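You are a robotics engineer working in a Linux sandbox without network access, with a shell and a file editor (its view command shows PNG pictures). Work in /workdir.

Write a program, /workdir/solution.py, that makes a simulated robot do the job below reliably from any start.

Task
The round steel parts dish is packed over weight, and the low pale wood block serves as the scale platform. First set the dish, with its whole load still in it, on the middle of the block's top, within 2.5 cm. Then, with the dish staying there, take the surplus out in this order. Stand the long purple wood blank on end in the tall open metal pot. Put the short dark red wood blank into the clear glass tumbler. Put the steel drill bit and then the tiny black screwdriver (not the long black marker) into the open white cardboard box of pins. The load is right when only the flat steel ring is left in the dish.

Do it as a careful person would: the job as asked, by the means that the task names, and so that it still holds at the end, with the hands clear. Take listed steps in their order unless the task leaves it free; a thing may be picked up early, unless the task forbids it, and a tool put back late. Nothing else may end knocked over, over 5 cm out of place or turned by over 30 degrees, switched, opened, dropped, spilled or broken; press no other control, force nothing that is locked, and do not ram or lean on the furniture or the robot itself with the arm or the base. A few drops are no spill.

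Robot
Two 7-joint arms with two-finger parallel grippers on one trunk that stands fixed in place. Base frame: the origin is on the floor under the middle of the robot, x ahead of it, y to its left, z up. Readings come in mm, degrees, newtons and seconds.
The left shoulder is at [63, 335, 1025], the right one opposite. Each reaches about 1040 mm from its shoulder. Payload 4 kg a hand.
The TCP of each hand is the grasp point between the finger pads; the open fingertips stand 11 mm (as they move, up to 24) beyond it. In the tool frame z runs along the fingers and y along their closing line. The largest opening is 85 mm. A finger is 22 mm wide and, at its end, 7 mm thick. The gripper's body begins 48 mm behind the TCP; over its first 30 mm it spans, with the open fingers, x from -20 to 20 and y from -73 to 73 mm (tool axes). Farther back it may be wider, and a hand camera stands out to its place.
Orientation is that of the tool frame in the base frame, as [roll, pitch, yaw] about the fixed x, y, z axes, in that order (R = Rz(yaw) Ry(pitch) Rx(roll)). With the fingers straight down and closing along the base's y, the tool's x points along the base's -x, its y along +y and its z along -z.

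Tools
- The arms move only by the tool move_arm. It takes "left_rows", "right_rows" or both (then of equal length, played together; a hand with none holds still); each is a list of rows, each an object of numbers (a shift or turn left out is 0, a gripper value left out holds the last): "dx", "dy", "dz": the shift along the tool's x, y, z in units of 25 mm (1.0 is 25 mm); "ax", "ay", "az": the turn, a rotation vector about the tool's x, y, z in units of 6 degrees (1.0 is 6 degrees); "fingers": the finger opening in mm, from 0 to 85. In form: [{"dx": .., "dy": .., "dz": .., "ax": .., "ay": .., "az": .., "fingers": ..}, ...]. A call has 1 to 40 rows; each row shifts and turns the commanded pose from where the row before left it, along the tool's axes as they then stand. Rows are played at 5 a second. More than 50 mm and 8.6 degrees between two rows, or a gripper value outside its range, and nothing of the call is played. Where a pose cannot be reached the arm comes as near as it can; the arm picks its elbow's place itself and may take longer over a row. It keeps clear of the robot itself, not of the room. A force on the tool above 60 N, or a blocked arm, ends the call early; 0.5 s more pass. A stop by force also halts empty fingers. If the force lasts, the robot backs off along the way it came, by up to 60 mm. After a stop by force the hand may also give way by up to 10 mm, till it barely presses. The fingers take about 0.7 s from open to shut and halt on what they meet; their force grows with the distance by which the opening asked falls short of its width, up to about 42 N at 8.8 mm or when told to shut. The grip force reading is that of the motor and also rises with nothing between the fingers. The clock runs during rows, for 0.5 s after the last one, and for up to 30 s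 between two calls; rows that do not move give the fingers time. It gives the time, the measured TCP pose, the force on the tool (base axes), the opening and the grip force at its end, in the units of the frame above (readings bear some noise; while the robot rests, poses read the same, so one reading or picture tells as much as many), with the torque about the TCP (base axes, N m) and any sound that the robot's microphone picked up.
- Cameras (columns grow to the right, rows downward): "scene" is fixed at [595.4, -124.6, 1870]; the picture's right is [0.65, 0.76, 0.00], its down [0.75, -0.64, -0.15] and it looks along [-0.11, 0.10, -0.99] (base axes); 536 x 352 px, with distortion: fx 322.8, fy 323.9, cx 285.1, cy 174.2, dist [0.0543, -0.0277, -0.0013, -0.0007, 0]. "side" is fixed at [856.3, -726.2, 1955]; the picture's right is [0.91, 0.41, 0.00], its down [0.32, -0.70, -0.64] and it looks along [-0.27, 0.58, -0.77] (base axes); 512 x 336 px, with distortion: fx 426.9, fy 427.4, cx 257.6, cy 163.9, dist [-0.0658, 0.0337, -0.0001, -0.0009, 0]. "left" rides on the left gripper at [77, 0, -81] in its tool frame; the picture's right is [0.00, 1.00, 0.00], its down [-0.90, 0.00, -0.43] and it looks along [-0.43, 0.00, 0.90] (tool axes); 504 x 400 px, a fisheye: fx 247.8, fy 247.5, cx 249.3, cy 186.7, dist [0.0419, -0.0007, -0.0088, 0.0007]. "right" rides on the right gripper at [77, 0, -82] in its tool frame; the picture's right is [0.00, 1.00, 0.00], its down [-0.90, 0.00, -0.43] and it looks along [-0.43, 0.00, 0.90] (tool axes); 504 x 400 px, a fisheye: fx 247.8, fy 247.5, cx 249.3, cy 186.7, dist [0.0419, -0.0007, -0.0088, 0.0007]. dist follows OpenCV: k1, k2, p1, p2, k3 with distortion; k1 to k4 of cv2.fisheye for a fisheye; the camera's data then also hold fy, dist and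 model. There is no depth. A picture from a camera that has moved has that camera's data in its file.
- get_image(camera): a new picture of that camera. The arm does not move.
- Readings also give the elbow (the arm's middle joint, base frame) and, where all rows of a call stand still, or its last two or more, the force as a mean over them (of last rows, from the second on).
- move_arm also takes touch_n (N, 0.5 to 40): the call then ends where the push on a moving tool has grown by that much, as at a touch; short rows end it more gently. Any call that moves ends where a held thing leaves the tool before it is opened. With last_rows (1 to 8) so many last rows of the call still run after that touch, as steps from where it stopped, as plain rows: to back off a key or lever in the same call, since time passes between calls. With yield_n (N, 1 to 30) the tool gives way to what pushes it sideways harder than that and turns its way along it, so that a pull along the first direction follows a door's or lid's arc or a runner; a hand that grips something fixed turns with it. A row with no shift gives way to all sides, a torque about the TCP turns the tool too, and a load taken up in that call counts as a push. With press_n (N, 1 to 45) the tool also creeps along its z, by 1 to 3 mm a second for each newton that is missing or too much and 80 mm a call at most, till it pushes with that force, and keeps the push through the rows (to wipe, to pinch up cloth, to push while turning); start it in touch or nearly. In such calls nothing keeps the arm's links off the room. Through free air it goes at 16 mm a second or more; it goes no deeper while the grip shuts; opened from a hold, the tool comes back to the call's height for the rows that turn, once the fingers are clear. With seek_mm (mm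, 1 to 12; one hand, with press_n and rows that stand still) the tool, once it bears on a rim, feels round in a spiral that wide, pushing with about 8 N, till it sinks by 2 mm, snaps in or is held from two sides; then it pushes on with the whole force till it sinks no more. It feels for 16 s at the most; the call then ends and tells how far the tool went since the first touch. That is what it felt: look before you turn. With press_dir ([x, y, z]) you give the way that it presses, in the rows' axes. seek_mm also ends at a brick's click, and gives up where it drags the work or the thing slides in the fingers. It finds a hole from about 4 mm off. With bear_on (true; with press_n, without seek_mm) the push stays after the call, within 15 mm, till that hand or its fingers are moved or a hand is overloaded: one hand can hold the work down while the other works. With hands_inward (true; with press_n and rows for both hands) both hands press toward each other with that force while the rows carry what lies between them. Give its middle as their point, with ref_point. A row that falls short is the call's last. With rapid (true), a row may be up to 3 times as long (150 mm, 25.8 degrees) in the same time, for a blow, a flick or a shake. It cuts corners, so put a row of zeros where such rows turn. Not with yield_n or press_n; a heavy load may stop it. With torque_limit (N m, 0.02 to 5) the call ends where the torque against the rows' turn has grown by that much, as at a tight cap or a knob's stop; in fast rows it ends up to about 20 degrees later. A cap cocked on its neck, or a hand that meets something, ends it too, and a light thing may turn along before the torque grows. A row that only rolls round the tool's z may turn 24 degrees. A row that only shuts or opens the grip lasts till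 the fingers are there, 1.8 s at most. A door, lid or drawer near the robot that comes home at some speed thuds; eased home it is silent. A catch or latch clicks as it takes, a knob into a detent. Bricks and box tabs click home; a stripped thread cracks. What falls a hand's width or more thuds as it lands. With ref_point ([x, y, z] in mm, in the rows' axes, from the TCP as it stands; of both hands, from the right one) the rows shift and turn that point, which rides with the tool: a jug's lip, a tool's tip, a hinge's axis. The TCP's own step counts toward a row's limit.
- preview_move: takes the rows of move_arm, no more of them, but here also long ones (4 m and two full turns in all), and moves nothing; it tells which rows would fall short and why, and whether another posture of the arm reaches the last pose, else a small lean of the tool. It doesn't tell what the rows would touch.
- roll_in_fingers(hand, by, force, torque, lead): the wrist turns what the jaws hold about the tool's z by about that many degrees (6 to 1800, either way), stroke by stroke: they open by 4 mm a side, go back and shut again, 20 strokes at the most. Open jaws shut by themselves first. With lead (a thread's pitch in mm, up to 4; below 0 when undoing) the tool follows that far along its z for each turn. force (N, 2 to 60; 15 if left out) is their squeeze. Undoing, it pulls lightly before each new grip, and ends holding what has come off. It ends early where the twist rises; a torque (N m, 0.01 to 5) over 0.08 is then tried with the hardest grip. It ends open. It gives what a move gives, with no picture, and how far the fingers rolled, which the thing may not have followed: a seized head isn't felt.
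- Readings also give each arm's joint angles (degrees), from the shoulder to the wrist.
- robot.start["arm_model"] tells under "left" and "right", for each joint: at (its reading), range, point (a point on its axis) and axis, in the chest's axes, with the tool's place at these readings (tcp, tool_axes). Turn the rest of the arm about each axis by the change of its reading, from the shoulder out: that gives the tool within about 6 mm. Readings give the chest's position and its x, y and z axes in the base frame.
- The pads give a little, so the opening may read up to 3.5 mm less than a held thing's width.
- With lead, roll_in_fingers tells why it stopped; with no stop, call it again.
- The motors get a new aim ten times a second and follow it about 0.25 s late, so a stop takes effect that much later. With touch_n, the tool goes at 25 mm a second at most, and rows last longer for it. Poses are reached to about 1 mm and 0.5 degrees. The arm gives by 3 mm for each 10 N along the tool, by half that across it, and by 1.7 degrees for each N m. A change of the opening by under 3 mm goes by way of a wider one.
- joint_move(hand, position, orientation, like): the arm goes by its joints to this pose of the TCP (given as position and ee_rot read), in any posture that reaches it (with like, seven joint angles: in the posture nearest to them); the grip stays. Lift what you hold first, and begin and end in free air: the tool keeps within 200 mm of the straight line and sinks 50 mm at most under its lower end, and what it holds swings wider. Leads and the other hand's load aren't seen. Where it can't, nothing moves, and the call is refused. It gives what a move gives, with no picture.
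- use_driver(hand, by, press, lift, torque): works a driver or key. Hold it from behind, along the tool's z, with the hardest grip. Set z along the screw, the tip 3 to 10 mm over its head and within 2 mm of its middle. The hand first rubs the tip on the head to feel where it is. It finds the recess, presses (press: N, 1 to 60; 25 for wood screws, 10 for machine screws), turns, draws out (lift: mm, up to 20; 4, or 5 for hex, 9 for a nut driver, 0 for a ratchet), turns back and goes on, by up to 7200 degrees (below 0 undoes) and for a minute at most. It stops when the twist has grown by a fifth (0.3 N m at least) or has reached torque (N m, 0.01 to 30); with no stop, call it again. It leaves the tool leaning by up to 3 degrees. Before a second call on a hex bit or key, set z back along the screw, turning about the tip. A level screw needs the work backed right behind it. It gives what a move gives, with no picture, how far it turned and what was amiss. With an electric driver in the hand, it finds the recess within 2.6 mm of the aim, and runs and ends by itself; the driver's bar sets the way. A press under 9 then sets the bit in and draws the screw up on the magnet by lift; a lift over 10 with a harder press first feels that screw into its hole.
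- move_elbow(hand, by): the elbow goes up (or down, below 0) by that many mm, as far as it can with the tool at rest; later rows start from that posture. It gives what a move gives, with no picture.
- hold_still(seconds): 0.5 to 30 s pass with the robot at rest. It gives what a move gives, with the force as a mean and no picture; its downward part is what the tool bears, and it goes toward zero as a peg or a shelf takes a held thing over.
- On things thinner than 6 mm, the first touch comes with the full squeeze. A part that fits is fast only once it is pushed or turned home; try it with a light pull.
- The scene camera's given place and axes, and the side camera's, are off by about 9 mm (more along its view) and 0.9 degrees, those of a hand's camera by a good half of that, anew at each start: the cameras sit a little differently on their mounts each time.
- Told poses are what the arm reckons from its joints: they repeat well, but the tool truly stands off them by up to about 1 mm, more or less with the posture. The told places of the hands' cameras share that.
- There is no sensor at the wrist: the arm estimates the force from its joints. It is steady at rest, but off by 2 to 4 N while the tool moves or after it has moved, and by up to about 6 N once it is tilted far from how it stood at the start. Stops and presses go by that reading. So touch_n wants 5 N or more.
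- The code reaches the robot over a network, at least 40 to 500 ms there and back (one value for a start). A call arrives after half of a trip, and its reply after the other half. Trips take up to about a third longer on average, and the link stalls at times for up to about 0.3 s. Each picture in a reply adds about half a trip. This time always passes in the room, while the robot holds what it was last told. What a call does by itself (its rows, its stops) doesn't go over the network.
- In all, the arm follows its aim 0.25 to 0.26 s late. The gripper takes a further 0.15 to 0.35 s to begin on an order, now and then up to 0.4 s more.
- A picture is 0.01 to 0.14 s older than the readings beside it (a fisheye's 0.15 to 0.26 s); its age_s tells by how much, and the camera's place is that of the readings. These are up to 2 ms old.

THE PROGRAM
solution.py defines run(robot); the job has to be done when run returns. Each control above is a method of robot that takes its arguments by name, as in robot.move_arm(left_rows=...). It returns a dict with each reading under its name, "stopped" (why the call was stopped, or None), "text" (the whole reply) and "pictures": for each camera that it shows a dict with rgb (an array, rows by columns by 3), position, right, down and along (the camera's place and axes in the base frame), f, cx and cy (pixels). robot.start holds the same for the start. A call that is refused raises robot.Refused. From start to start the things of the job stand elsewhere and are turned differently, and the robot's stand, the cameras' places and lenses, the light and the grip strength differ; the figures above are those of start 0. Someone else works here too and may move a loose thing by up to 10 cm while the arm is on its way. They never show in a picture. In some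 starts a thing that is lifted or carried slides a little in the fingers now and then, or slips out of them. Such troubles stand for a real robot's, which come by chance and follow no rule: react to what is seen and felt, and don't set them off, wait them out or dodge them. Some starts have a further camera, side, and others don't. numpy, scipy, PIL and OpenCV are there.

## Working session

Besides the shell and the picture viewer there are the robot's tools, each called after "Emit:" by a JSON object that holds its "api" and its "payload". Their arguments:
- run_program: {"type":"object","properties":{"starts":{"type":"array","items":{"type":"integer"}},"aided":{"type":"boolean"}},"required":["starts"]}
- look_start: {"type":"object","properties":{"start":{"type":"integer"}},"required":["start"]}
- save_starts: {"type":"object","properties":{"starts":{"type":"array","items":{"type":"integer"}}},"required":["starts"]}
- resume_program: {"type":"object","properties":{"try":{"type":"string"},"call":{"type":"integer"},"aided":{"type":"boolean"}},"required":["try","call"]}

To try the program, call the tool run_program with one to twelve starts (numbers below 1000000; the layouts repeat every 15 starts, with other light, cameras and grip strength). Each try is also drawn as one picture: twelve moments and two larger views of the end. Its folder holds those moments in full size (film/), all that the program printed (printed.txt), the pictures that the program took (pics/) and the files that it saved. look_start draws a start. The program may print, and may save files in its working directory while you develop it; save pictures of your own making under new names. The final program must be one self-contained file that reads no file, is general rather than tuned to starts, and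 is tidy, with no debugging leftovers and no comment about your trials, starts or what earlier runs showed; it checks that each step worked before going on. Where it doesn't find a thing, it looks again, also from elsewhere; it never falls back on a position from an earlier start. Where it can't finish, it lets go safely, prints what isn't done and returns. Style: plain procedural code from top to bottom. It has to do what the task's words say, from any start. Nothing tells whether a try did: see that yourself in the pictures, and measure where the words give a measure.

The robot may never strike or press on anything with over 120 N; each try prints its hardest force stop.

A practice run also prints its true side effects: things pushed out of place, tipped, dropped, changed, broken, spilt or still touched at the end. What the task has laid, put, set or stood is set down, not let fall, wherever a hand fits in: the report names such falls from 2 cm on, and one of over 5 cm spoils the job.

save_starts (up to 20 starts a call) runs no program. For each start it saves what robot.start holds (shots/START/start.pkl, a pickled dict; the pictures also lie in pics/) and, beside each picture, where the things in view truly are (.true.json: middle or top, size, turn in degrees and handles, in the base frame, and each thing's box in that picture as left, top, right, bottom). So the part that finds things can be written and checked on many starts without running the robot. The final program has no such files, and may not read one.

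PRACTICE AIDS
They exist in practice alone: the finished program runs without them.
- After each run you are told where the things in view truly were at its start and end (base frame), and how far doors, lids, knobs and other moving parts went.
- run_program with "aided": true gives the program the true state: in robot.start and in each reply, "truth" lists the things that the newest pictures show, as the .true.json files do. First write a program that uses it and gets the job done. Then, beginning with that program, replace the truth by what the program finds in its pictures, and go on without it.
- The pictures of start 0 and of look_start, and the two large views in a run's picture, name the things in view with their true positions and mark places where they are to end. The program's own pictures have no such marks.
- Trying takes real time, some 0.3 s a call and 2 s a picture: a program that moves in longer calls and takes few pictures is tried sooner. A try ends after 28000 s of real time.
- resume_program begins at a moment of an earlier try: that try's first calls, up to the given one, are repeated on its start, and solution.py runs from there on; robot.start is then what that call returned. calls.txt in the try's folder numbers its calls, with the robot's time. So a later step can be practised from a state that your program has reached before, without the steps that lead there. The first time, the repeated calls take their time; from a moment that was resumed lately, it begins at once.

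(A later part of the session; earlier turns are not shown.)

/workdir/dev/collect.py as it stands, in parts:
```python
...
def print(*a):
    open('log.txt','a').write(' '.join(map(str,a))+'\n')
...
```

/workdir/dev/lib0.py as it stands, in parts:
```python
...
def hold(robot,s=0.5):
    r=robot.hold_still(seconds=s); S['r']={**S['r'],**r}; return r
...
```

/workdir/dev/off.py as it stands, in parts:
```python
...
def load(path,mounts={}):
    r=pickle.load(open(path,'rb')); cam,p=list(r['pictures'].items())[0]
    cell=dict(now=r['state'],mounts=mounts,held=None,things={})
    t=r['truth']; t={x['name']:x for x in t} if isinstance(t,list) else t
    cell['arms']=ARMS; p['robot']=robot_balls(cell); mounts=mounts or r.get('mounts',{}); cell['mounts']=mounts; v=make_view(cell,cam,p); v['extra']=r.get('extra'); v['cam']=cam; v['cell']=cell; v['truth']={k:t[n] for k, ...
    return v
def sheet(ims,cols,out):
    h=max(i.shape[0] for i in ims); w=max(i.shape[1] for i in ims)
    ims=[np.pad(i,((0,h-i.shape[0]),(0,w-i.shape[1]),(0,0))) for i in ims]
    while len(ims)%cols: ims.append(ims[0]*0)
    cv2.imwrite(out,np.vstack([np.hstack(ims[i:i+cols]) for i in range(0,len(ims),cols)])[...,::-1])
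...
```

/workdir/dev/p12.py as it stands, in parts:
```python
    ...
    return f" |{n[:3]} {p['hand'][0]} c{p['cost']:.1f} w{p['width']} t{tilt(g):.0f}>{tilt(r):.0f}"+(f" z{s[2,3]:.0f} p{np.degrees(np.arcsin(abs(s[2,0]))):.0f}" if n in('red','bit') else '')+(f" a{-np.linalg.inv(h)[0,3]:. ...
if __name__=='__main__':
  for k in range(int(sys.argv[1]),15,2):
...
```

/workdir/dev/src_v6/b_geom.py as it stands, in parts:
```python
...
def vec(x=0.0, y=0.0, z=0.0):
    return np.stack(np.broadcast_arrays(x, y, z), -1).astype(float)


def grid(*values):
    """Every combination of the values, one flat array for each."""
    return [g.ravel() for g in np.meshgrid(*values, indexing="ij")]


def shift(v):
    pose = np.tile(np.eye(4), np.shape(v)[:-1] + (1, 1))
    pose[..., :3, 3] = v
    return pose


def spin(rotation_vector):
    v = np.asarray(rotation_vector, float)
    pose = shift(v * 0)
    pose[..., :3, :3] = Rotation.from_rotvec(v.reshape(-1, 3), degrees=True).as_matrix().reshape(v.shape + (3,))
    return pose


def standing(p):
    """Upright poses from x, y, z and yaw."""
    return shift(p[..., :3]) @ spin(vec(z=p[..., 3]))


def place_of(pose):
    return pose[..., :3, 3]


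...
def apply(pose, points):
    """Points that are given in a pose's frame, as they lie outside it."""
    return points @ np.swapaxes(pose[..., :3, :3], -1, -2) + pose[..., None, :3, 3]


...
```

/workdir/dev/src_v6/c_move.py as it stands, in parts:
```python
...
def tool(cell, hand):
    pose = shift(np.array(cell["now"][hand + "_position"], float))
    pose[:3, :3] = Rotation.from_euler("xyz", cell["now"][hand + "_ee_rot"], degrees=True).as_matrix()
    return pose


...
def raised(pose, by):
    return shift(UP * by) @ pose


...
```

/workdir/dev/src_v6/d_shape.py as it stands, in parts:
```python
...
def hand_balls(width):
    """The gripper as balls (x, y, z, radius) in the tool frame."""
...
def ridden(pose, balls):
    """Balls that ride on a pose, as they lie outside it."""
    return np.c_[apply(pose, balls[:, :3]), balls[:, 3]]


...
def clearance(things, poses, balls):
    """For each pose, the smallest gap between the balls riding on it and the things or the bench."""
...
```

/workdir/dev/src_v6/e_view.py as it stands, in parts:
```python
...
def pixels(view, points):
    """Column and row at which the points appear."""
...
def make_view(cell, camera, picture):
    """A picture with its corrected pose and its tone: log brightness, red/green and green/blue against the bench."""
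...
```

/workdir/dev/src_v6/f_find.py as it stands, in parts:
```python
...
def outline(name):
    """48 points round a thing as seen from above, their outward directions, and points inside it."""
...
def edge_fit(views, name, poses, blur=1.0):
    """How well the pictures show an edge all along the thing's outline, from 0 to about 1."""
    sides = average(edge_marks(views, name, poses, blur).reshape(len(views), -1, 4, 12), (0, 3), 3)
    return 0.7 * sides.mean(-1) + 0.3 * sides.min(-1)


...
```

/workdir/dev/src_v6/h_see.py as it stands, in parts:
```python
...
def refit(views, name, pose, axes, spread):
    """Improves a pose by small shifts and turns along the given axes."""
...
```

View /tmp/a.png

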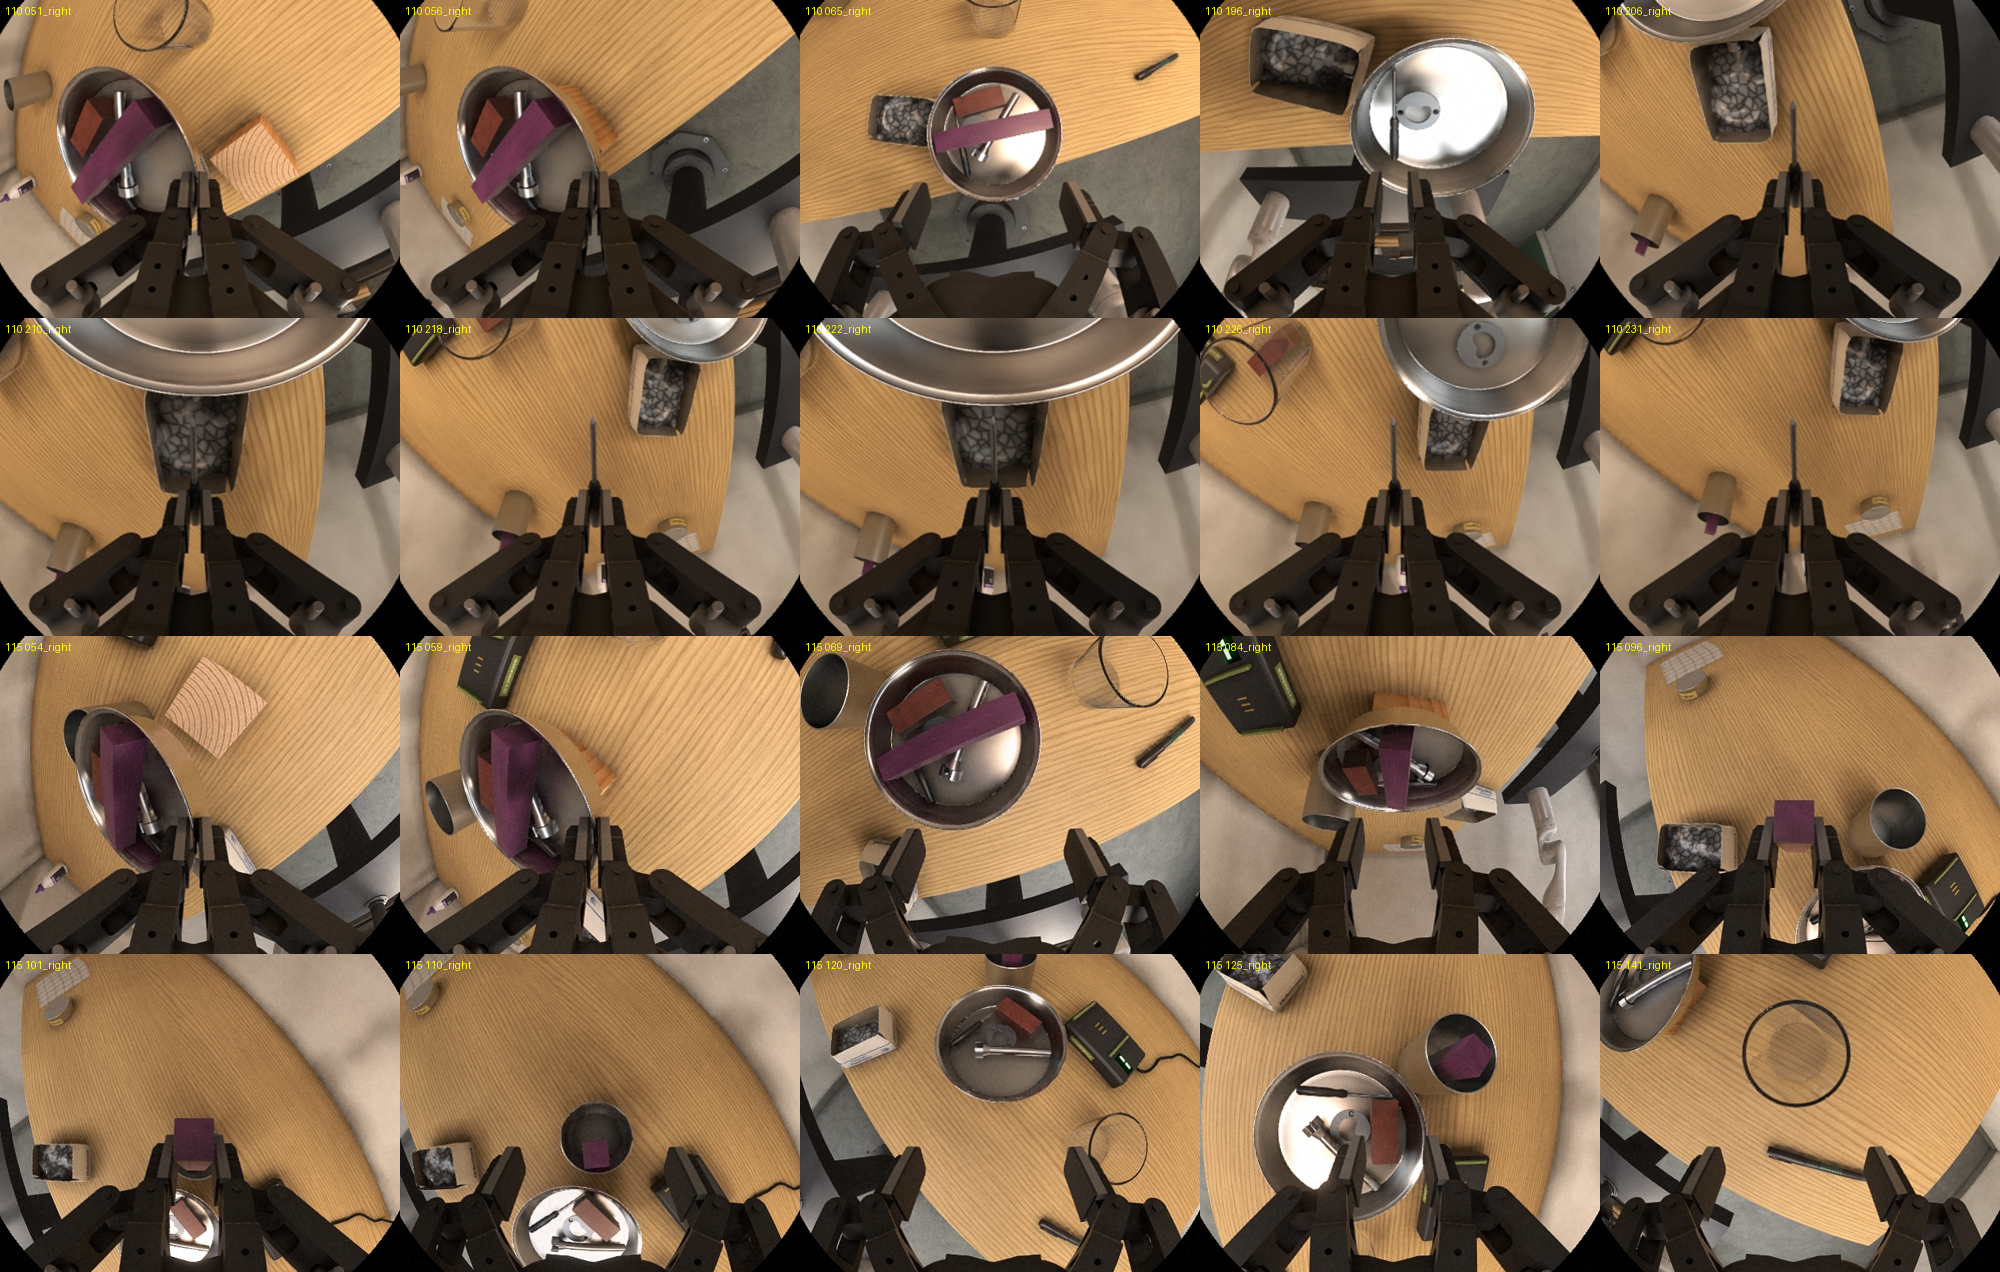

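```bash
cd /workdir; cat > dev/raw.py <<'E'
exec(open('/workdir/dev/off.py').read())
import json
from PIL import Image
def camof(j):
    P=shift(np.array(j['position'],float)); P[:3,:3]=np.transpose([j['right'],j['down'],j['along']]); return P
class Raw:
    "pictures of a run without logs; tool poses from the start's camera offset"
    def __init__(s,R,ref):
        s.D=f'/workdir/runs/{R}/pics/'; v=load(f'/workdir/runs/{ref}/v07.pkl'); s.M=v['cell']['mounts']; s.C={}
        for f in ('v03','v05'):
            v=load(f'/workdir/runs/{ref}/{f}.pkl'); s.C[v['cam']]=np.linalg.inv(tool(v['cell'],v['cam']))@camof(v['picture'])
    def pic(s,n,w=85):
        j=json.load(open(s.D+n+'.json')); j['rgb']=np.array(Image.open(s.D+n+'.png').convert('RGB')); h=n[4:]
        T=camof(j)@np.linalg.inv(s.C[h]); j['robot']=ridden(T,hand_balls(w)); return make_view(dict(mounts=s.M),h,j),T
E
cat > dev/h1.py <<'E'
exec(open('/workdir/dev/raw.py').read())
def wide(views,now,hold):
    slide,droop,swing=grid(np.arange(0,25,3),np.arange(0,61,4),(-12,-6,0,6,12))
    pivot=shift(vec(z=20))
    poses=now@pivot@spin(vec(droop*np.sign(hold[1,3]),swing))@np.linalg.inv(pivot)@shift(vec(z=slide))@hold
    f=edge_fit(views,'dish',poses,2.0); out=[]
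    for k in np.argsort(-f)[:3]:
        p,fit=refit(views,'dish',poses[k],now@shift(vec(z=15)),(3,.5,2,2,4,0)); out.append((fit,k,p))
    fit,k,p=max(out,key=lambda o:o[0])
    return p,fit,slide[k],droop[k]
def rep(tag,v,T,hold):
    t=time.process_time(); p,fit,s,d=wide([v],T,hold); p0,f0=refit([v],'dish',T@hold,T@shift(vec(z=15)),(3,.5,2,2,4,0))
    rim=apply(np.linalg.inv(T)@p,outline('dish')[0]); near=rim[np.argmin(np.abs(rim[:,1])+np.abs(rim[:,0]))]
    print(tag,'grid',s,d,'fit %.2f (narrow %.2f)'%(fit,f0),'in hand',place_of(np.linalg.inv(T)@p).round(),'tilt %.0f'%np.degrees(np.arccos(p[2,2])),'rim',near.round(),'%.1fs'%(time.process_time()-t)); return p
if __name__=='__main__':
  ims=[]
  for R,ref,g,ns in (('021_start111','022_start111','040_right',('052_right','057_right','066_right')),('021_start115','022_start115',None,('054_right','059_right')),('021_start110','022_start110',None,('051_right',))):
    r=Raw(R,ref); X=load(f'/workdir/runs/{ref}/v11.pkl')['extra']['held']['right'][1]; print(place_of(X))
    for n in ns:
        v,T=r.pic(n,4); p=rep(R[9:]+' '+n,v,T,X); im=v['rgb'].copy()
        for a,b in pixels(v,apply(p,outline('dish')[0])): cv2.circle(im,(int(a),int(b)),1,(0,255,0),-1)
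        ims.append(im[40:340,60:460])
  sheet(ims,3,'/tmp/a.png')
  r=Raw('021_start110','022_start110')
  th={'dish':shift(vec(492,-180,966)),'box':standing(np.array([549,-59,926,67.]))}
  for n in ('210_right','222_right'):
    v,T=r.pic(n,8); print(n,place_of(T),T[:3,2],[ (dz,round(float(clearance({'dish':th['dish']},raised(T,-dz),hand_balls(17))),1)) for dz in (0,10,20,30,40,50)])
E
python3 dev/h1.py; grep 'pick screwdriver' runs/022_start110/log.txt; sed -n '186,215p' runs/021_start110/calls.txt | tr '\n' ';'
```

```text
[ 0.77 60.63 43.43]
111 052_right grid 15 24 fit 0.34 (narrow 0.12) in hand [ 1. 41. 80.] tilt 23 rim [ 2. -1. 15.] 0.2s
111 057_right grid 18 0 fit 0.45 (narrow 0.26) in hand [ 1. 61. 61.] tilt 2 rim [ 1. -3. 18.] 0.2s
111 066_right grid 15 44 fit 0.28 (narrow 0.11) in hand [-14.  18.  87.] tilt 41 rim [ 3.  1. 13.] 0.2s
[ -0.52 -61.7   42.24]
115 054_right grid 12 12 fit 0.34 (narrow 0.14) in hand [ -2. -51.  69.] tilt 14 rim [-2.  1. 11.] 0.2s
115 059_right grid 12 8 fit 0.37 (narrow 0.15) in hand [ -2. -57.  62.] tilt 7 rim [-3.  1. 11.] 0.2s
[ -1.41 -60.93  42.45]
110 051_right grid 12 4 fit 0.34 (narrow 0.28) in hand [  2. -60.  55.] tilt 2 rim [4. 3. 9.] 0.2s
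210_right [ 551.57  -48.1  1006.44] [ 0.13  0.3  -0.94] [(0, 55.6), (10, 50.7), (20, 47.2), (30, 43.6), (40, 35.5), (50, 28.0)]
222_right [ 550.31  -50.93 1007.04] [ 0.18  0.39 -0.9 ] [(0, 51.3), (10, 46.3), (20, 42.8), (30, 37.6), (40, 32.3), (50, 26.4)]
 235.7 c174 pick screwdriver right cost 5.2 w17 tilt 0>0 yaw None
186 256.3 s preview_move;187 258.8 s move_arm;188 259.9 s hold_still;189 259.9 s get_image;190 260.4 s preview_move;191 262.9 s move_arm;192 263.9 s hold_still;193 264.0 s get_image;194 264.1 s preview_move;195 266.7 s move_arm;196 267.8 s hold_still;197 267.8 s get_image;198 268.3 s preview_move;199 270.5 s move_arm;200 271.5 s hold_still;201 271.6 s get_image;202 271.9 s preview_move;203 274.5 s move_arm;204 275.5 s hold_still;205 275.6 s get_image;206 276.4 s move_arm;207 279.1 s move_arm;208 280.1 s move_arm;209 281.6 s move_arm;210 282.7 s move_arm;211 284.5 s move_arm;212 285.8 s move_arm;213 287.5 s move_arm;214 287.7 s preview_move;215 293.1 s move_arm;
```

View /tmp/a.png

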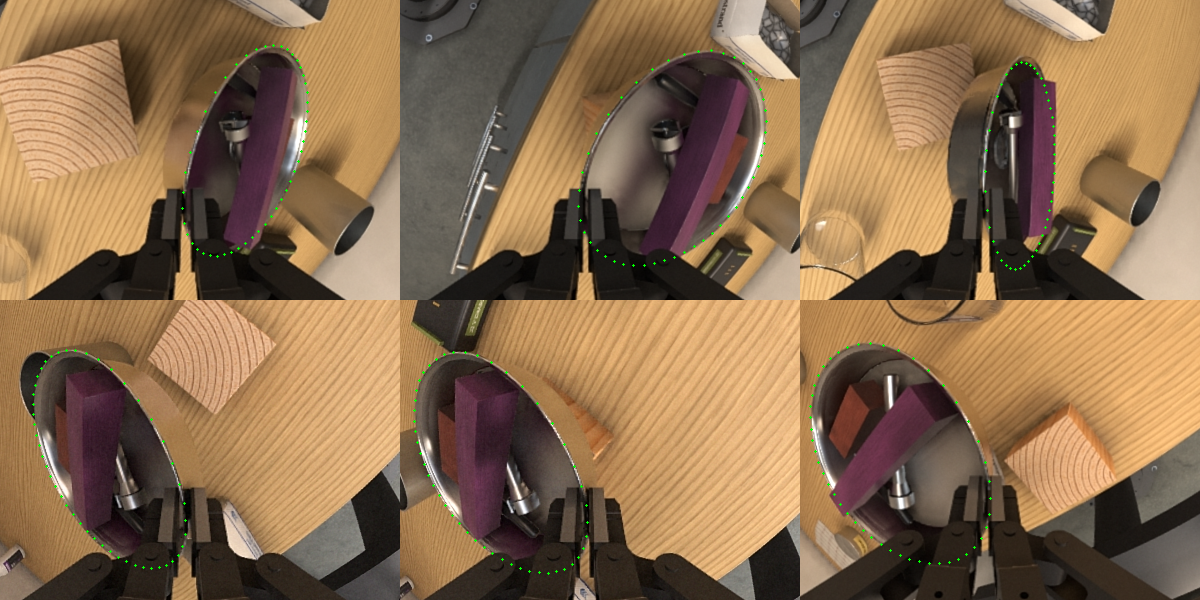

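```bash
cd /workdir && dev/build.sh final && md5sum solution.py dev/final_candidate2.py && wc -l solution.py && cat dev/build.sh && ls dev runs | head -100
```

```text
1287 solution.py
f9b50efe5cc8ef44b9f76b6cd6189c1a  solution.py
f9b50efe5cc8ef44b9f76b6cd6189c1a  dev/final_candidate2.py
1287 solution.py
#!/bin/sh
# usage: build.sh final | build.sh CHEAT SAVE
cd /workdir
if [ "$1" = final ]; then cat src/*.py > solution.py; else (cat src/*.py; echo "CHEAT=$1; SAVE=$2"; cat dev/wrap.py) > solution.py; fi
python3 -c "exec(open('solution.py').read())"; wc -l solution.py
dev:
build.sh
cal0.npy
cam.py
collect.py
dump.py
ends.py
ev.sh
fault.sh
faults.py
final_candidate.py
final_candidate2.py
fl.py
fl2.py
h1.py
idx.py
index.pkl
lib0.py
m1.py
m2.py
m3.py
mont.py
off.py
p1.py
p10.py
p11.py
p12.py
p2.py
p3.py
p4.py
p5.py
p6.py
p7.py
p8.py
p9.py
probe.py
q1.py
q10.py
q11.py
q11s.py
q12.py
q13.py
q14.py
q15.py
q16.py
q17.py
q2.py
q3.py
q4.py
q5.py
q6.py
q7.py
q8.py
q9.py
r1.py
r2.py
r3.py
r4.py
raw.py
s104.py
s87.py
sheet.py
sheet2.py
show.py
showz.py
si.py
slides.py
src_v1
src_v2
src_v3
src_v4
src_v5
src_v6
t1.py
t2.py
t3.py
t4.py
t5.py
t6.py
truecal.pkl
wrap.py

runs:
002_start0
003_start0
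004_start0
005_start0
006_start16
006_start17
006_start18
006_start19
006_start20
006_start21
007_start22
007_start23
007_start24
007_start25
007_start26
007_start27
007_start28
```

```bash
cd /workdir && cat src/a_head.py src/b_geom.py src/c_move.py src/d_shape.py
```

```text
"""Sets the loaded parts dish on the wood block, then sorts its surplus into pot, tumbler and pin box.

Lengths are in mm and angles in degrees, in the robot's base frame. A pose is a 4 x 4 matrix, and most
helpers take whole stacks of poses. A thing's pose is that of its middle, with x along its length.
The dict `cell` holds the robot, its readings and what has been seen.

Each step finds its thing with a hand camera, plans a grip and a set-down that both keep clear of the
rest, looks at the place again on the way, sets the thing down by touch, and checks the result.
"""
import cv2
import numpy as np
from scipy.spatial.transform import Rotation

HANDS = ("right", "left")
SIDE = {"right": -1.0, "left": 1.0}
UP = np.array([0.0, 0.0, 1.0])
# Height of the bench top, and the corners of the part of it that the arms can work on.
BENCH = 900.0
BENCH_AREA = (400, -600), (1020, 500)

UPRIGHTS = ("dish", "block", "pot", "tumbler", "box")
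VESSELS = ("pot", "tumbler", "box")
BLANKS = ("purple", "red")
RODS = ("bit", "screwdriver")
ROUND = ("dish", "pot", "tumbler", "ring")

# Half sizes; for vessels also the depth of the hollow and how the wall flares.
HALF = {"dish": (75, 75, 21), "block": (38, 38, 22.5), "pot": (36, 36, 50), "tumbler": (40, 40, 46),
        "box": (53, 34, 26), "purple": (63.5, 10.4, 10.8), "red": (28, 11.1, 11.2),
        "bit": (45.5, 5, 7.5), "screwdriver": (44, 4.5, 4.5), "ring": (19, 19, 1)}
DEPTH = {"dish": 28, "pot": 96, "tumbler": 80, "box": 48}
FLARE = {"dish": 0.4, "tumbler": 0.06}

# Where a top edge shows in pictures, as half sizes.
RIM = {"dish": (75.3, 75.3, 19.5), "block": (38.2, 38.2, 22), "pot": (35.6, 35.6, 48.3), "tumbler": (39, 39, 45.5),
       "box": (49.5, 31.5, 28), "ring": (18.5, 18.5, 1)}
# One side of a rod's outline, as straight pieces: start, end and number of points.
PROFILE = {"bit": [((-22, 4.7), (44, 4.7), 12), ((-45, 1), (-45, 8), 3), ((-44, 10), (-33, 10), 5),
                   ((-31, 9), (-31, 6), 2), ((45.5, 3), (45.5, 1), 2)],
           "screwdriver": [((-41, 4.4), (0, 4.2), 12), ((-44, 0.5), (-44, 2.5), 2), ((6, 1.5), (42, 1.5), 10)]}
# Tone against the bench (log brightness, red/green, green/blue) and its spread.
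TONE = {"dish": ((-0.3, -0.13, -0.37), (2.0, 0.3, 0.15)), "block": ((0.23, -0.03, -0.15), (0.35, 0.15, 0.08)),
        "pot": ((-1.0, -0.16, -0.35), (0.7, 0.25, 0.17)), "tumbler": ((0.0, -0.01, -0.03), (0.45, 0.15, 0.1)),
        "box": ((-0.65, -0.17, -0.35), (0.55, 0.2, 0.15)), "ring": ((0.0, -0.25, -0.5), (2.0, 0.2, 0.15)),
        "bit": ((0.1, -0.18, -0.4), (1.2, 0.25, 0.2)), "screwdriver": ((-1.2, -0.2, -0.42), (0.7, 0.25, 0.2))}
# The tone of grey, and the direction in which each blank's tone lies from it.
GREY = (0.0, -0.13, -0.33)
HUE = {"purple": -43, "red": 13}

# Each thing and where it goes, in the order of the task.
JOBS = {"dish": "block", "purple": "pot", "red": "tumbler", "bit": "box", "screwdriver": "box"}
LOAD = ("purple", "red", "bit", "screwdriver", "ring")
# Grips to choose from: places along the part, leans of the tool, openings, and the fingertips' height
# over the part's underside.
GRIPS = {"purple": ((-48, -40, -30), (30, 40, 50), (38, 30), 3.0),
         "red": ((-19, -14, -8), (30, 40, 50, 60), (36, 30), 2.0),
         "bit": ((-8, 0, 8), (-40, -28, -15, 0, 15, 28, 40), (24, 18), 3.3),
         "screwdriver": ((-14, -22), (-40, -28, -15, 0, 15, 28, 40), (22, 17), 1.7)}
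# Places along a part for any grip that fits, when none of the above does.
HANDLES = {"purple": (-48, -24, 0), "red": (-16, -8, 0), "bit": (-12, 0, 14, 28), "screwdriver": (-8, -16, -24, -32)}
# The finger opening while a thing is held, and the one that lets it go.
HELD = {"dish": (0.8, 9), "purple": (17, 26), "red": (17, 26), "bit": (5.5, 13), "screwdriver": (5, 11)}
RELEASE = {"dish": 24, "purple": 34, "red": 28, "bit": 17, "screwdriver": 17}
# The fit from which a thing counts as found in a search, and as confirmed in a close picture.
FOUND = {"dish": 0.17, "block": 0.15, "pot": 0.23, "tumbler": 0.15, "box": 0.15, "purple": 0.4, "red": 0.4,
         "bit": 0.14, "screwdriver": 0.12, "ring": 0.1}
CONFIRMED = {"dish": 0.28, "block": 0.29, "pot": 0.47, "tumbler": 0.36, "box": 0.38, "purple": 0.3, "red": 0.35,
             "bit": 0.13, "screwdriver": 0.2}


# ---------------------------------------------------------------- geometry

def unit(v):
    return v / (np.linalg.norm(v, axis=-1, keepdims=True) + 1e-9)


def dot(a, b):
    return np.sum(a * b, axis=-1)


def vec(x=0.0, y=0.0, z=0.0):
    return np.stack(np.broadcast_arrays(x, y, z), -1).astype(float)


def grid(*values):
    """Every combination of the values, one flat array for each."""
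    return [g.ravel() for g in np.meshgrid(*values, indexing="ij")]


def shift(v):
    pose = np.tile(np.eye(4), np.shape(v)[:-1] + (1, 1))
    pose[..., :3, 3] = v
    return pose


def spin(rotation_vector):
    v = np.asarray(rotation_vector, float)
    pose = shift(v * 0)
    pose[..., :3, :3] = Rotation.from_rotvec(v.reshape(-1, 3), degrees=True).as_matrix().reshape(v.shape + (3,))
    return pose


def standing(p):
    """Upright poses from x, y, z and yaw."""
    return shift(p[..., :3]) @ spin(vec(z=p[..., 3]))


def place_of(pose):
    return pose[..., :3, 3]


def heading(v):
    return np.degrees(np.arctan2(v[..., 1], v[..., 0]))


def apply(pose, points):
    """Points that are given in a pose's frame, as they lie outside it."""
    return points @ np.swapaxes(pose[..., :3, :3], -1, -2) + pose[..., None, :3, 3]


def turn_between(a, b):
    """The rotation vector from a to b, in a's axes."""
    return Rotation.from_matrix(a[:3, :3].T @ b[:3, :3]).as_rotvec(degrees=True)


def pointing(azimuth, tilt, roll=0.0):
    """Tool leaning by tilt from straight down towards azimuth; at roll 0 its camera is on the upper side."""
    return spin(vec(z=azimuth)) @ spin(vec(y=-np.asarray(tilt))) @ spin(vec(x=180)) @ spin(vec(z=roll))


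def line(a, b, step, turn=8.0):
    """Evenly spaced poses after a, up to b."""
    rotation, way = turn_between(a, b), place_of(b) - place_of(a)
    count = max(1, int(np.ceil(max(np.linalg.norm(way) / step, np.linalg.norm(rotation) / turn))))
    part = np.arange(1, count + 1)[:, None] / count
    return shift(way * part) @ a @ spin(rotation * part)


# ---------------------------------------------------------------- reach

def angle_about(a, b, axis):
    return np.degrees(np.arctan2(dot(np.cross(a, b), axis), dot(a, b)))


def posture(cell, hand, poses):
    """Easiest elbow-up joint angles for each pose, and their strain (infinite when out of reach)."""
    model = cell["arms"][hand]
    points = np.array(model["point"] + [model["tcp"]]) + cell["now"]["chest position"]
    upper, fore, grasp = np.linalg.norm(np.diff(points[1::2], axis=0), axis=1)
    side = SIDE[hand]
    along, across = poses[..., None, :3, 2], poses[..., None, :3, 1]
    reach = place_of(poses)[..., None, :] - grasp * along - points[1]
    span = np.linalg.norm(reach, axis=-1, keepdims=True)
    swivel = np.tile([-40.0, -20.0, 0.0, 20.0, 40.0], 2)
    branch = np.repeat([1.0, -1.0], 5)
    level = unit(np.cross(UP, reach))
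    hinge = level * np.cos(np.radians(swivel))[:, None]
    hinge += np.cross(unit(reach), level) * np.sin(np.radians(swivel))[:, None]
    cosine = np.clip((upper ** 2 + span ** 2 - fore ** 2) / (2 * upper * span), -1, 1)
    arm = unit(reach) * cosine + np.cross(unit(reach), hinge) * np.sqrt(1 - cosine ** 2)
    forearm = unit(reach - upper * arm)
    wrist = unit(np.cross(forearm, along)) * branch[:, None]
    ahead = np.where(dot(arm, reach * [1, 1, 0]) < 0, -1.0, 1.0)[..., None]
    shoulder = unit(np.cross(UP, arm)) * ahead
    joints = np.stack([side * angle_about(vec(y=1), shoulder, -UP), angle_about(UP, arm, shoulder),
                       side * angle_about(shoulder, hinge, arm), angle_about(arm, forearm, hinge),
                       side * angle_about(hinge, wrist, forearm), angle_about(forearm, along, wrist),
                       side * angle_about(-wrist, across, along)], -1)
    limits = np.array(model["range"])
    spare = np.minimum(joints - limits[:, 0], limits[:, 1] - joints) - [0, 0, 0, 10, 0, 0, 0] * (joints < 60)
    spare = spare[..., 3:] / [1.0, 2.0, 0.7, 2.0]
    strain = np.sum(np.clip(1 - spare / 35, 0, None) ** 2, -1) * 4 + (swivel / 45) ** 2 + (joints[..., 4] / 130) ** 2
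    strain += np.clip(1 - np.abs(joints[..., 5]) / 20, 0, None) + (branch < 0) * 0.5
    elbow_out = side * (points[1][1] + upper * arm[..., 1])
    strain[(spare.min(-1) < 6) | (elbow_out > 560)] = np.inf
    best = strain.argmin(-1)[..., None]
    return np.take_along_axis(joints, best[..., None], -2)[..., 0, :], np.take_along_axis(strain, best, -1)[..., 0]


# ---------------------------------------------------------------- moving

def act(cell, control, **arguments):
    """Calls one of the robot's controls and keeps its readings; a refusal counts as a stop."""
    try:
        reply = getattr(cell["robot"], control)(**arguments)
    except cell["robot"].Refused as refusal:
        return {"stopped": f"refused: {refusal}"}
    cell["now"].update(reply)
    return reply


def tool(cell, hand):
    pose = shift(np.array(cell["now"][hand + "_position"], float))
    pose[:3, :3] = Rotation.from_euler("xyz", cell["now"][hand + "_ee_rot"], degrees=True).as_matrix()
    return pose


def opening(cell, hand):
    return cell["now"][hand + "_gripper_width"]


def rows_for(start, poses):
    """The rows of move_arm that lead through the poses."""
    rows = []
    for pose in poses:
        values = np.r_[(place_of(pose) - place_of(start)) @ start[:3, :3] / 25, turn_between(start, pose) / 6]
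        rows.append(dict(zip(("dx", "dy", "dz", "ax", "ay", "az"), values.tolist())))
        start = pose
    return rows


def follow(cell, hand, poses, fingers=None, touch=None):
    """Moves through the poses; gives the reason if the move was cut short."""
    options = {} if touch is None else {"touch_n": touch}
    for first in range(0, len(poses), 40):
        rows = rows_for(poses[first - 1] if first else tool(cell, hand), poses[first:first + 40])
        if fingers is not None:
            rows[0]["fingers"] = float(fingers)
        stopped = act(cell, "move_arm", **{hand + "_rows": rows}, **options)["stopped"]
        if stopped:
            return stopped
    return None


def set_fingers(cell, hand, width):
    act(cell, "move_arm", **{hand + "_rows": [{"fingers": float(width)}, {}]})


def reachable(cell, hand, poses):
    picked = poses[::-1][::len(poses) // 40 + 1][::-1]
    reply = act(cell, "preview_move", **{hand + "_rows": rows_for(tool(cell, hand), picked)})
    return "text" in reply and "fall short" not in reply["text"]


def raised(pose, by):
    return shift(UP * by) @ pose


def sweep(a, b, axis, twist, step):
    """Poses from a to b that tilt the tool's axis the short way, and twist about it by about the given angle."""
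    first, last = a[:3, :3] @ axis, b[:3, :3] @ axis
    tilt = unit(np.cross(first, last)) * np.degrees(np.arccos(np.clip(first @ last, -1, 1)))
    roll = turn_between(spin(tilt) @ a, b) @ axis
    roll += 360 * round((twist - roll) / 360)
    way = place_of(b) - place_of(a)
    count = int(np.hypot(np.linalg.norm(way) / step, np.hypot(np.linalg.norm(tilt), roll) / min(8, step / 4))) + 1
    part = np.convolve(np.ones(count), np.ones(3)).cumsum()[:, None] / (3 * count)
    return shift(place_of(a) + way * part) @ spin(tilt * part) @ shift(-place_of(a)) @ a @ spin(axis * roll * part)


def route(cell, hand, goal, twist):
    """A path to the goal that rises just enough to pass over everything."""
    start, balls = tool(cell, hand), tool_balls(cell, hand)
    axis, step = (cell["hold"][:3, 2], 18) if cell["held"] == "dish" else (UP, 28 if cell["held"] else 45)
    for level in min(start[2, 3], goal[2, 3]) + np.arange(0, 200, 15):
        a, b = (raised(end, max(level - end[2, 3], 0)) for end in (start, goal))
        across = sweep(a, b, axis, twist, step)
        if clearance(obstacles(cell), across, balls).min() > 18 and lowest(across, balls).min() > BENCH + 55:
            break
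    return np.concatenate([line(start, a, step), across, line(b, goal, step), [goal]])


def swing(cell, hand, goal):
    """Goes by the joints to high above the goal, into the easiest posture."""
    balls, start = tool_balls(cell, hand), tool(cell, hand)
    lifted, high = (raised(end, max(BENCH + 200 - lowest(end, balls), 0)) for end in (start, goal))
    follow(cell, hand, line(start, lifted, 30))
    act(cell, "joint_move", hand=hand, position=place_of(high).tolist(), like=posture(cell, hand, high)[0].tolist(),
        orientation=Rotation.from_matrix(high[:3, :3]).as_euler("xyz", degrees=True).tolist())


def travel(cell, hand, goal, then=(), fingers=None):
    """Brings the tool to the goal, in a posture from which it can go on through the further poses."""
    other = HANDS[1 - HANDS.index(hand)]
    if cell["busy"] == other:
        park(cell, other)
    cell["busy"] = hand
    level = cell["held"] == "dish"
    for attempt in range(2):
        wrist = (posture(cell, hand, goal)[0][6] - cell["now"][hand + "_joint angles"][6]) * SIDE[hand]
        for twist in (0,) if level else (wrist, 0):
            path = route(cell, hand, goal, twist)
            if reachable(cell, hand, np.array([*path, *then])):
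                return not follow(cell, hand, path, fingers)
        if attempt or level:
            return False
        swing(cell, hand, goal)


def park(cell, hand):
    """Takes an empty hand out of the way, to its own side."""
    cell["busy"] = None
    travel(cell, hand, shift(vec(440, SIDE[hand] * 500, 1200)) @ pointing(SIDE[hand] * 10, 10), fingers=85)
    cell["busy"] = None


def unwind_wrists(cell):
    """Rolls both tools half round, so that their cameras are on the far side."""
    rows = {}
    for hand in HANDS:
        wound = SIDE[hand] * cell["now"][hand + "_joint angles"][6]
        rows[hand + "_rows"] = [{"az": -wound / 48, "fingers": 85.0}] * 8
    act(cell, "move_arm", **rows)


# ---------------------------------------------------------------- shapes and clearance

def fingertip(width):
    """How far the fingertips stand beyond the TCP at this opening."""
    return 11 + 0.94 * (np.sqrt(57.15 ** 2 - (width / 2 - 4.9) ** 2) - 43)


def hand_balls(width):
    """The gripper as balls (x, y, z, radius) in the tool frame."""
    pad, tip = width / 2, fingertip(width)
    bend = np.arcsin(37.6 / 57.15) - np.arcsin((pad - 4.9) / 57.15) - 0.12
    knuckle = (30.6 + 31.7 * np.cos(bend), -83.4 + 31.7 * np.sin(bend))
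    # Each link: its two ends as (y, z), the number of balls along it, their x values and their radius.
    links = [((pad + 3.5, tip - 3.5), (pad + 3.5, tip - 35), 7, (-7.5, 0, 7.5), 3.5),
             ((pad + 8, tip - 12), (pad + 8, tip - 36), 4, (-4, 4), 4.5),
             ((pad + 9, tip - 45), (12.7, -77), 4, (-12, 12), 7.0),
             ((pad + 16, tip - 47), (pad + 25, tip - 51), 2, (-7, 7), 7.0),
             ((pad + 25, tip - 51), knuckle, 6, (-7, 7), 7.5),
             ((0, -60), (28, -60), 3, (-9, 9), 12.0),
             ((20, -74), (20, -92), 2, (0,), 24.0)]
    balls = [(x, side * y, z, radius) for a, b, count, xs, radius in links
             for y, z in np.linspace(a, b, count) for x in xs for side in (1, -1)]
    body = [(0, 0, -112, 38), (0, 0, -145, 45), (0, 0, -190, 48), (0, 0, -240, 48), (80, 0, -101, 25),
            (50, 0, -115, 22), (-42, 0, -100, 22), (58, 24, -154, 26), (58, -24, -154, 26)]
    return np.array(balls + body)


def thing_balls(name):
    """A thing that gets carried, as balls in its own frame."""
    if name == "dish":
        around = spin(vec(z=np.arange(0, 360, 9)))[:, :3, 0]
        rings = [np.c_[around * radius + UP * z, np.full(40, size)] for radius, z, size in ((70, 15, 6), (54, 0, 12))]
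        return np.r_[rings[0], rings[1], [(0, 0, 0, 21)], rings[1][::4] * (0.6, 0.6, 1, 1.75)]
    length, radius = HALF[name][0], HALF[name][1]
    if name in BLANKS:
        x, y, z = grid(np.linspace(5 - length, length - 5, int(length / 4)), (-6, 6), (-5.5, 5.5))
        return np.c_[x, y, z, x * 0 + 6]
    x = np.linspace(radius - length, length - radius, 15)
    return np.r_[np.c_[vec(x), x * 0 + radius], [(-36, 0, 0, 9.5)] if name == "bit" else np.zeros((0, 4))]


def ridden(pose, balls):
    """Balls that ride on a pose, as they lie outside it."""
    return np.c_[apply(pose, balls[:, :3]), balls[:, 3]]


def tool_balls(cell, hand):
    """The gripper as it stands, with what it holds."""
    balls = hand_balls(opening(cell, hand))
    return np.r_[balls, ridden(cell["hold"], thing_balls(cell["held"]))] if cell["held"] else balls


def robot_balls(cell):
    """Both arms with their grippers, in the base frame."""
    balls = []
    for hand in HANDS:
        pose, elbow = tool(cell, hand), cell["now"][hand + "_elbow"]
        shoulder = np.add(cell["arms"][hand]["point"][1], cell["now"]["chest position"])
        arm = np.linspace([shoulder, place_of(pose) - 310 * pose[:3, 2]], [elbow, elbow], 12).reshape(-1, 3)
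        balls += [ridden(pose, hand_balls(opening(cell, hand))), np.c_[arm, np.full(24, 68)]]
    return np.concatenate(balls)


def lowest(poses, balls):
    """For each pose, the height of the lowest point of the balls riding on it."""
    return (apply(poses, balls[:, :3])[..., 2] - balls[:, 3]).min(-1)


def floor_of(name, pose):
    """Height of the face on which a thing bears others."""
    return pose[2, 3] + HALF[name][2] - DEPTH.get(name, 0)


def distance_to(name, pose, points):
    """Distance of points from a solid thing, or from a vessel's wall."""
    local = (points - place_of(pose)) @ pose[:3, :3]
    half = np.array(HALF[name])
    above = local[..., 2] - half[2]
    if name in ROUND:
        aside = np.hypot(local[..., 0], local[..., 1]) - half[0]
    else:
        a, b = np.abs(local[..., 0]) - half[0], np.abs(local[..., 1]) - half[1]
        aside = np.where((a > 0) & (b > 0), np.hypot(a, b), np.maximum(a, b))
    aside = aside - FLARE.get(name, 0) * np.minimum(above, 0)
    over = np.abs(local[..., 2]) - half[2]
    if name in DEPTH:
        return np.hypot(aside + 1, np.maximum(over, 0)) - 1
    return np.where((aside > 0) & (over > 0), np.hypot(aside, over), np.maximum(aside, over))


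def clearance(things, poses, balls):
    """For each pose, the smallest gap between the balls riding on it and the things or the bench."""
    points = apply(poses, balls[:, :3])
    gaps = points[..., 2] - BENCH
    for name, pose in things.items():
        gaps = np.minimum(gaps, distance_to(name, pose, points))
    return (gaps - balls[:, 3]).min(-1)


def without(things, *names):
    return {name: pose for name, pose in things.items() if name not in names}


def apart(a, b):
    """The level distance between two poses."""
    return np.linalg.norm(a[:2, 3] - b[:2, 3])


def is_in(things, name, vessel):
    return name in things and bool(apart(things[name], things[vessel]) < HALF[vessel][1] - 5)


def contents(things, vessel):
    return [name for name in LOAD if is_in(things, name, vessel)]


def obstacles(cell):
    """All things but what is being carried."""
    load = contents(cell["things"], "dish") if cell["held"] == "dish" else []
    return without(cell["things"], cell["held"], *load)
```

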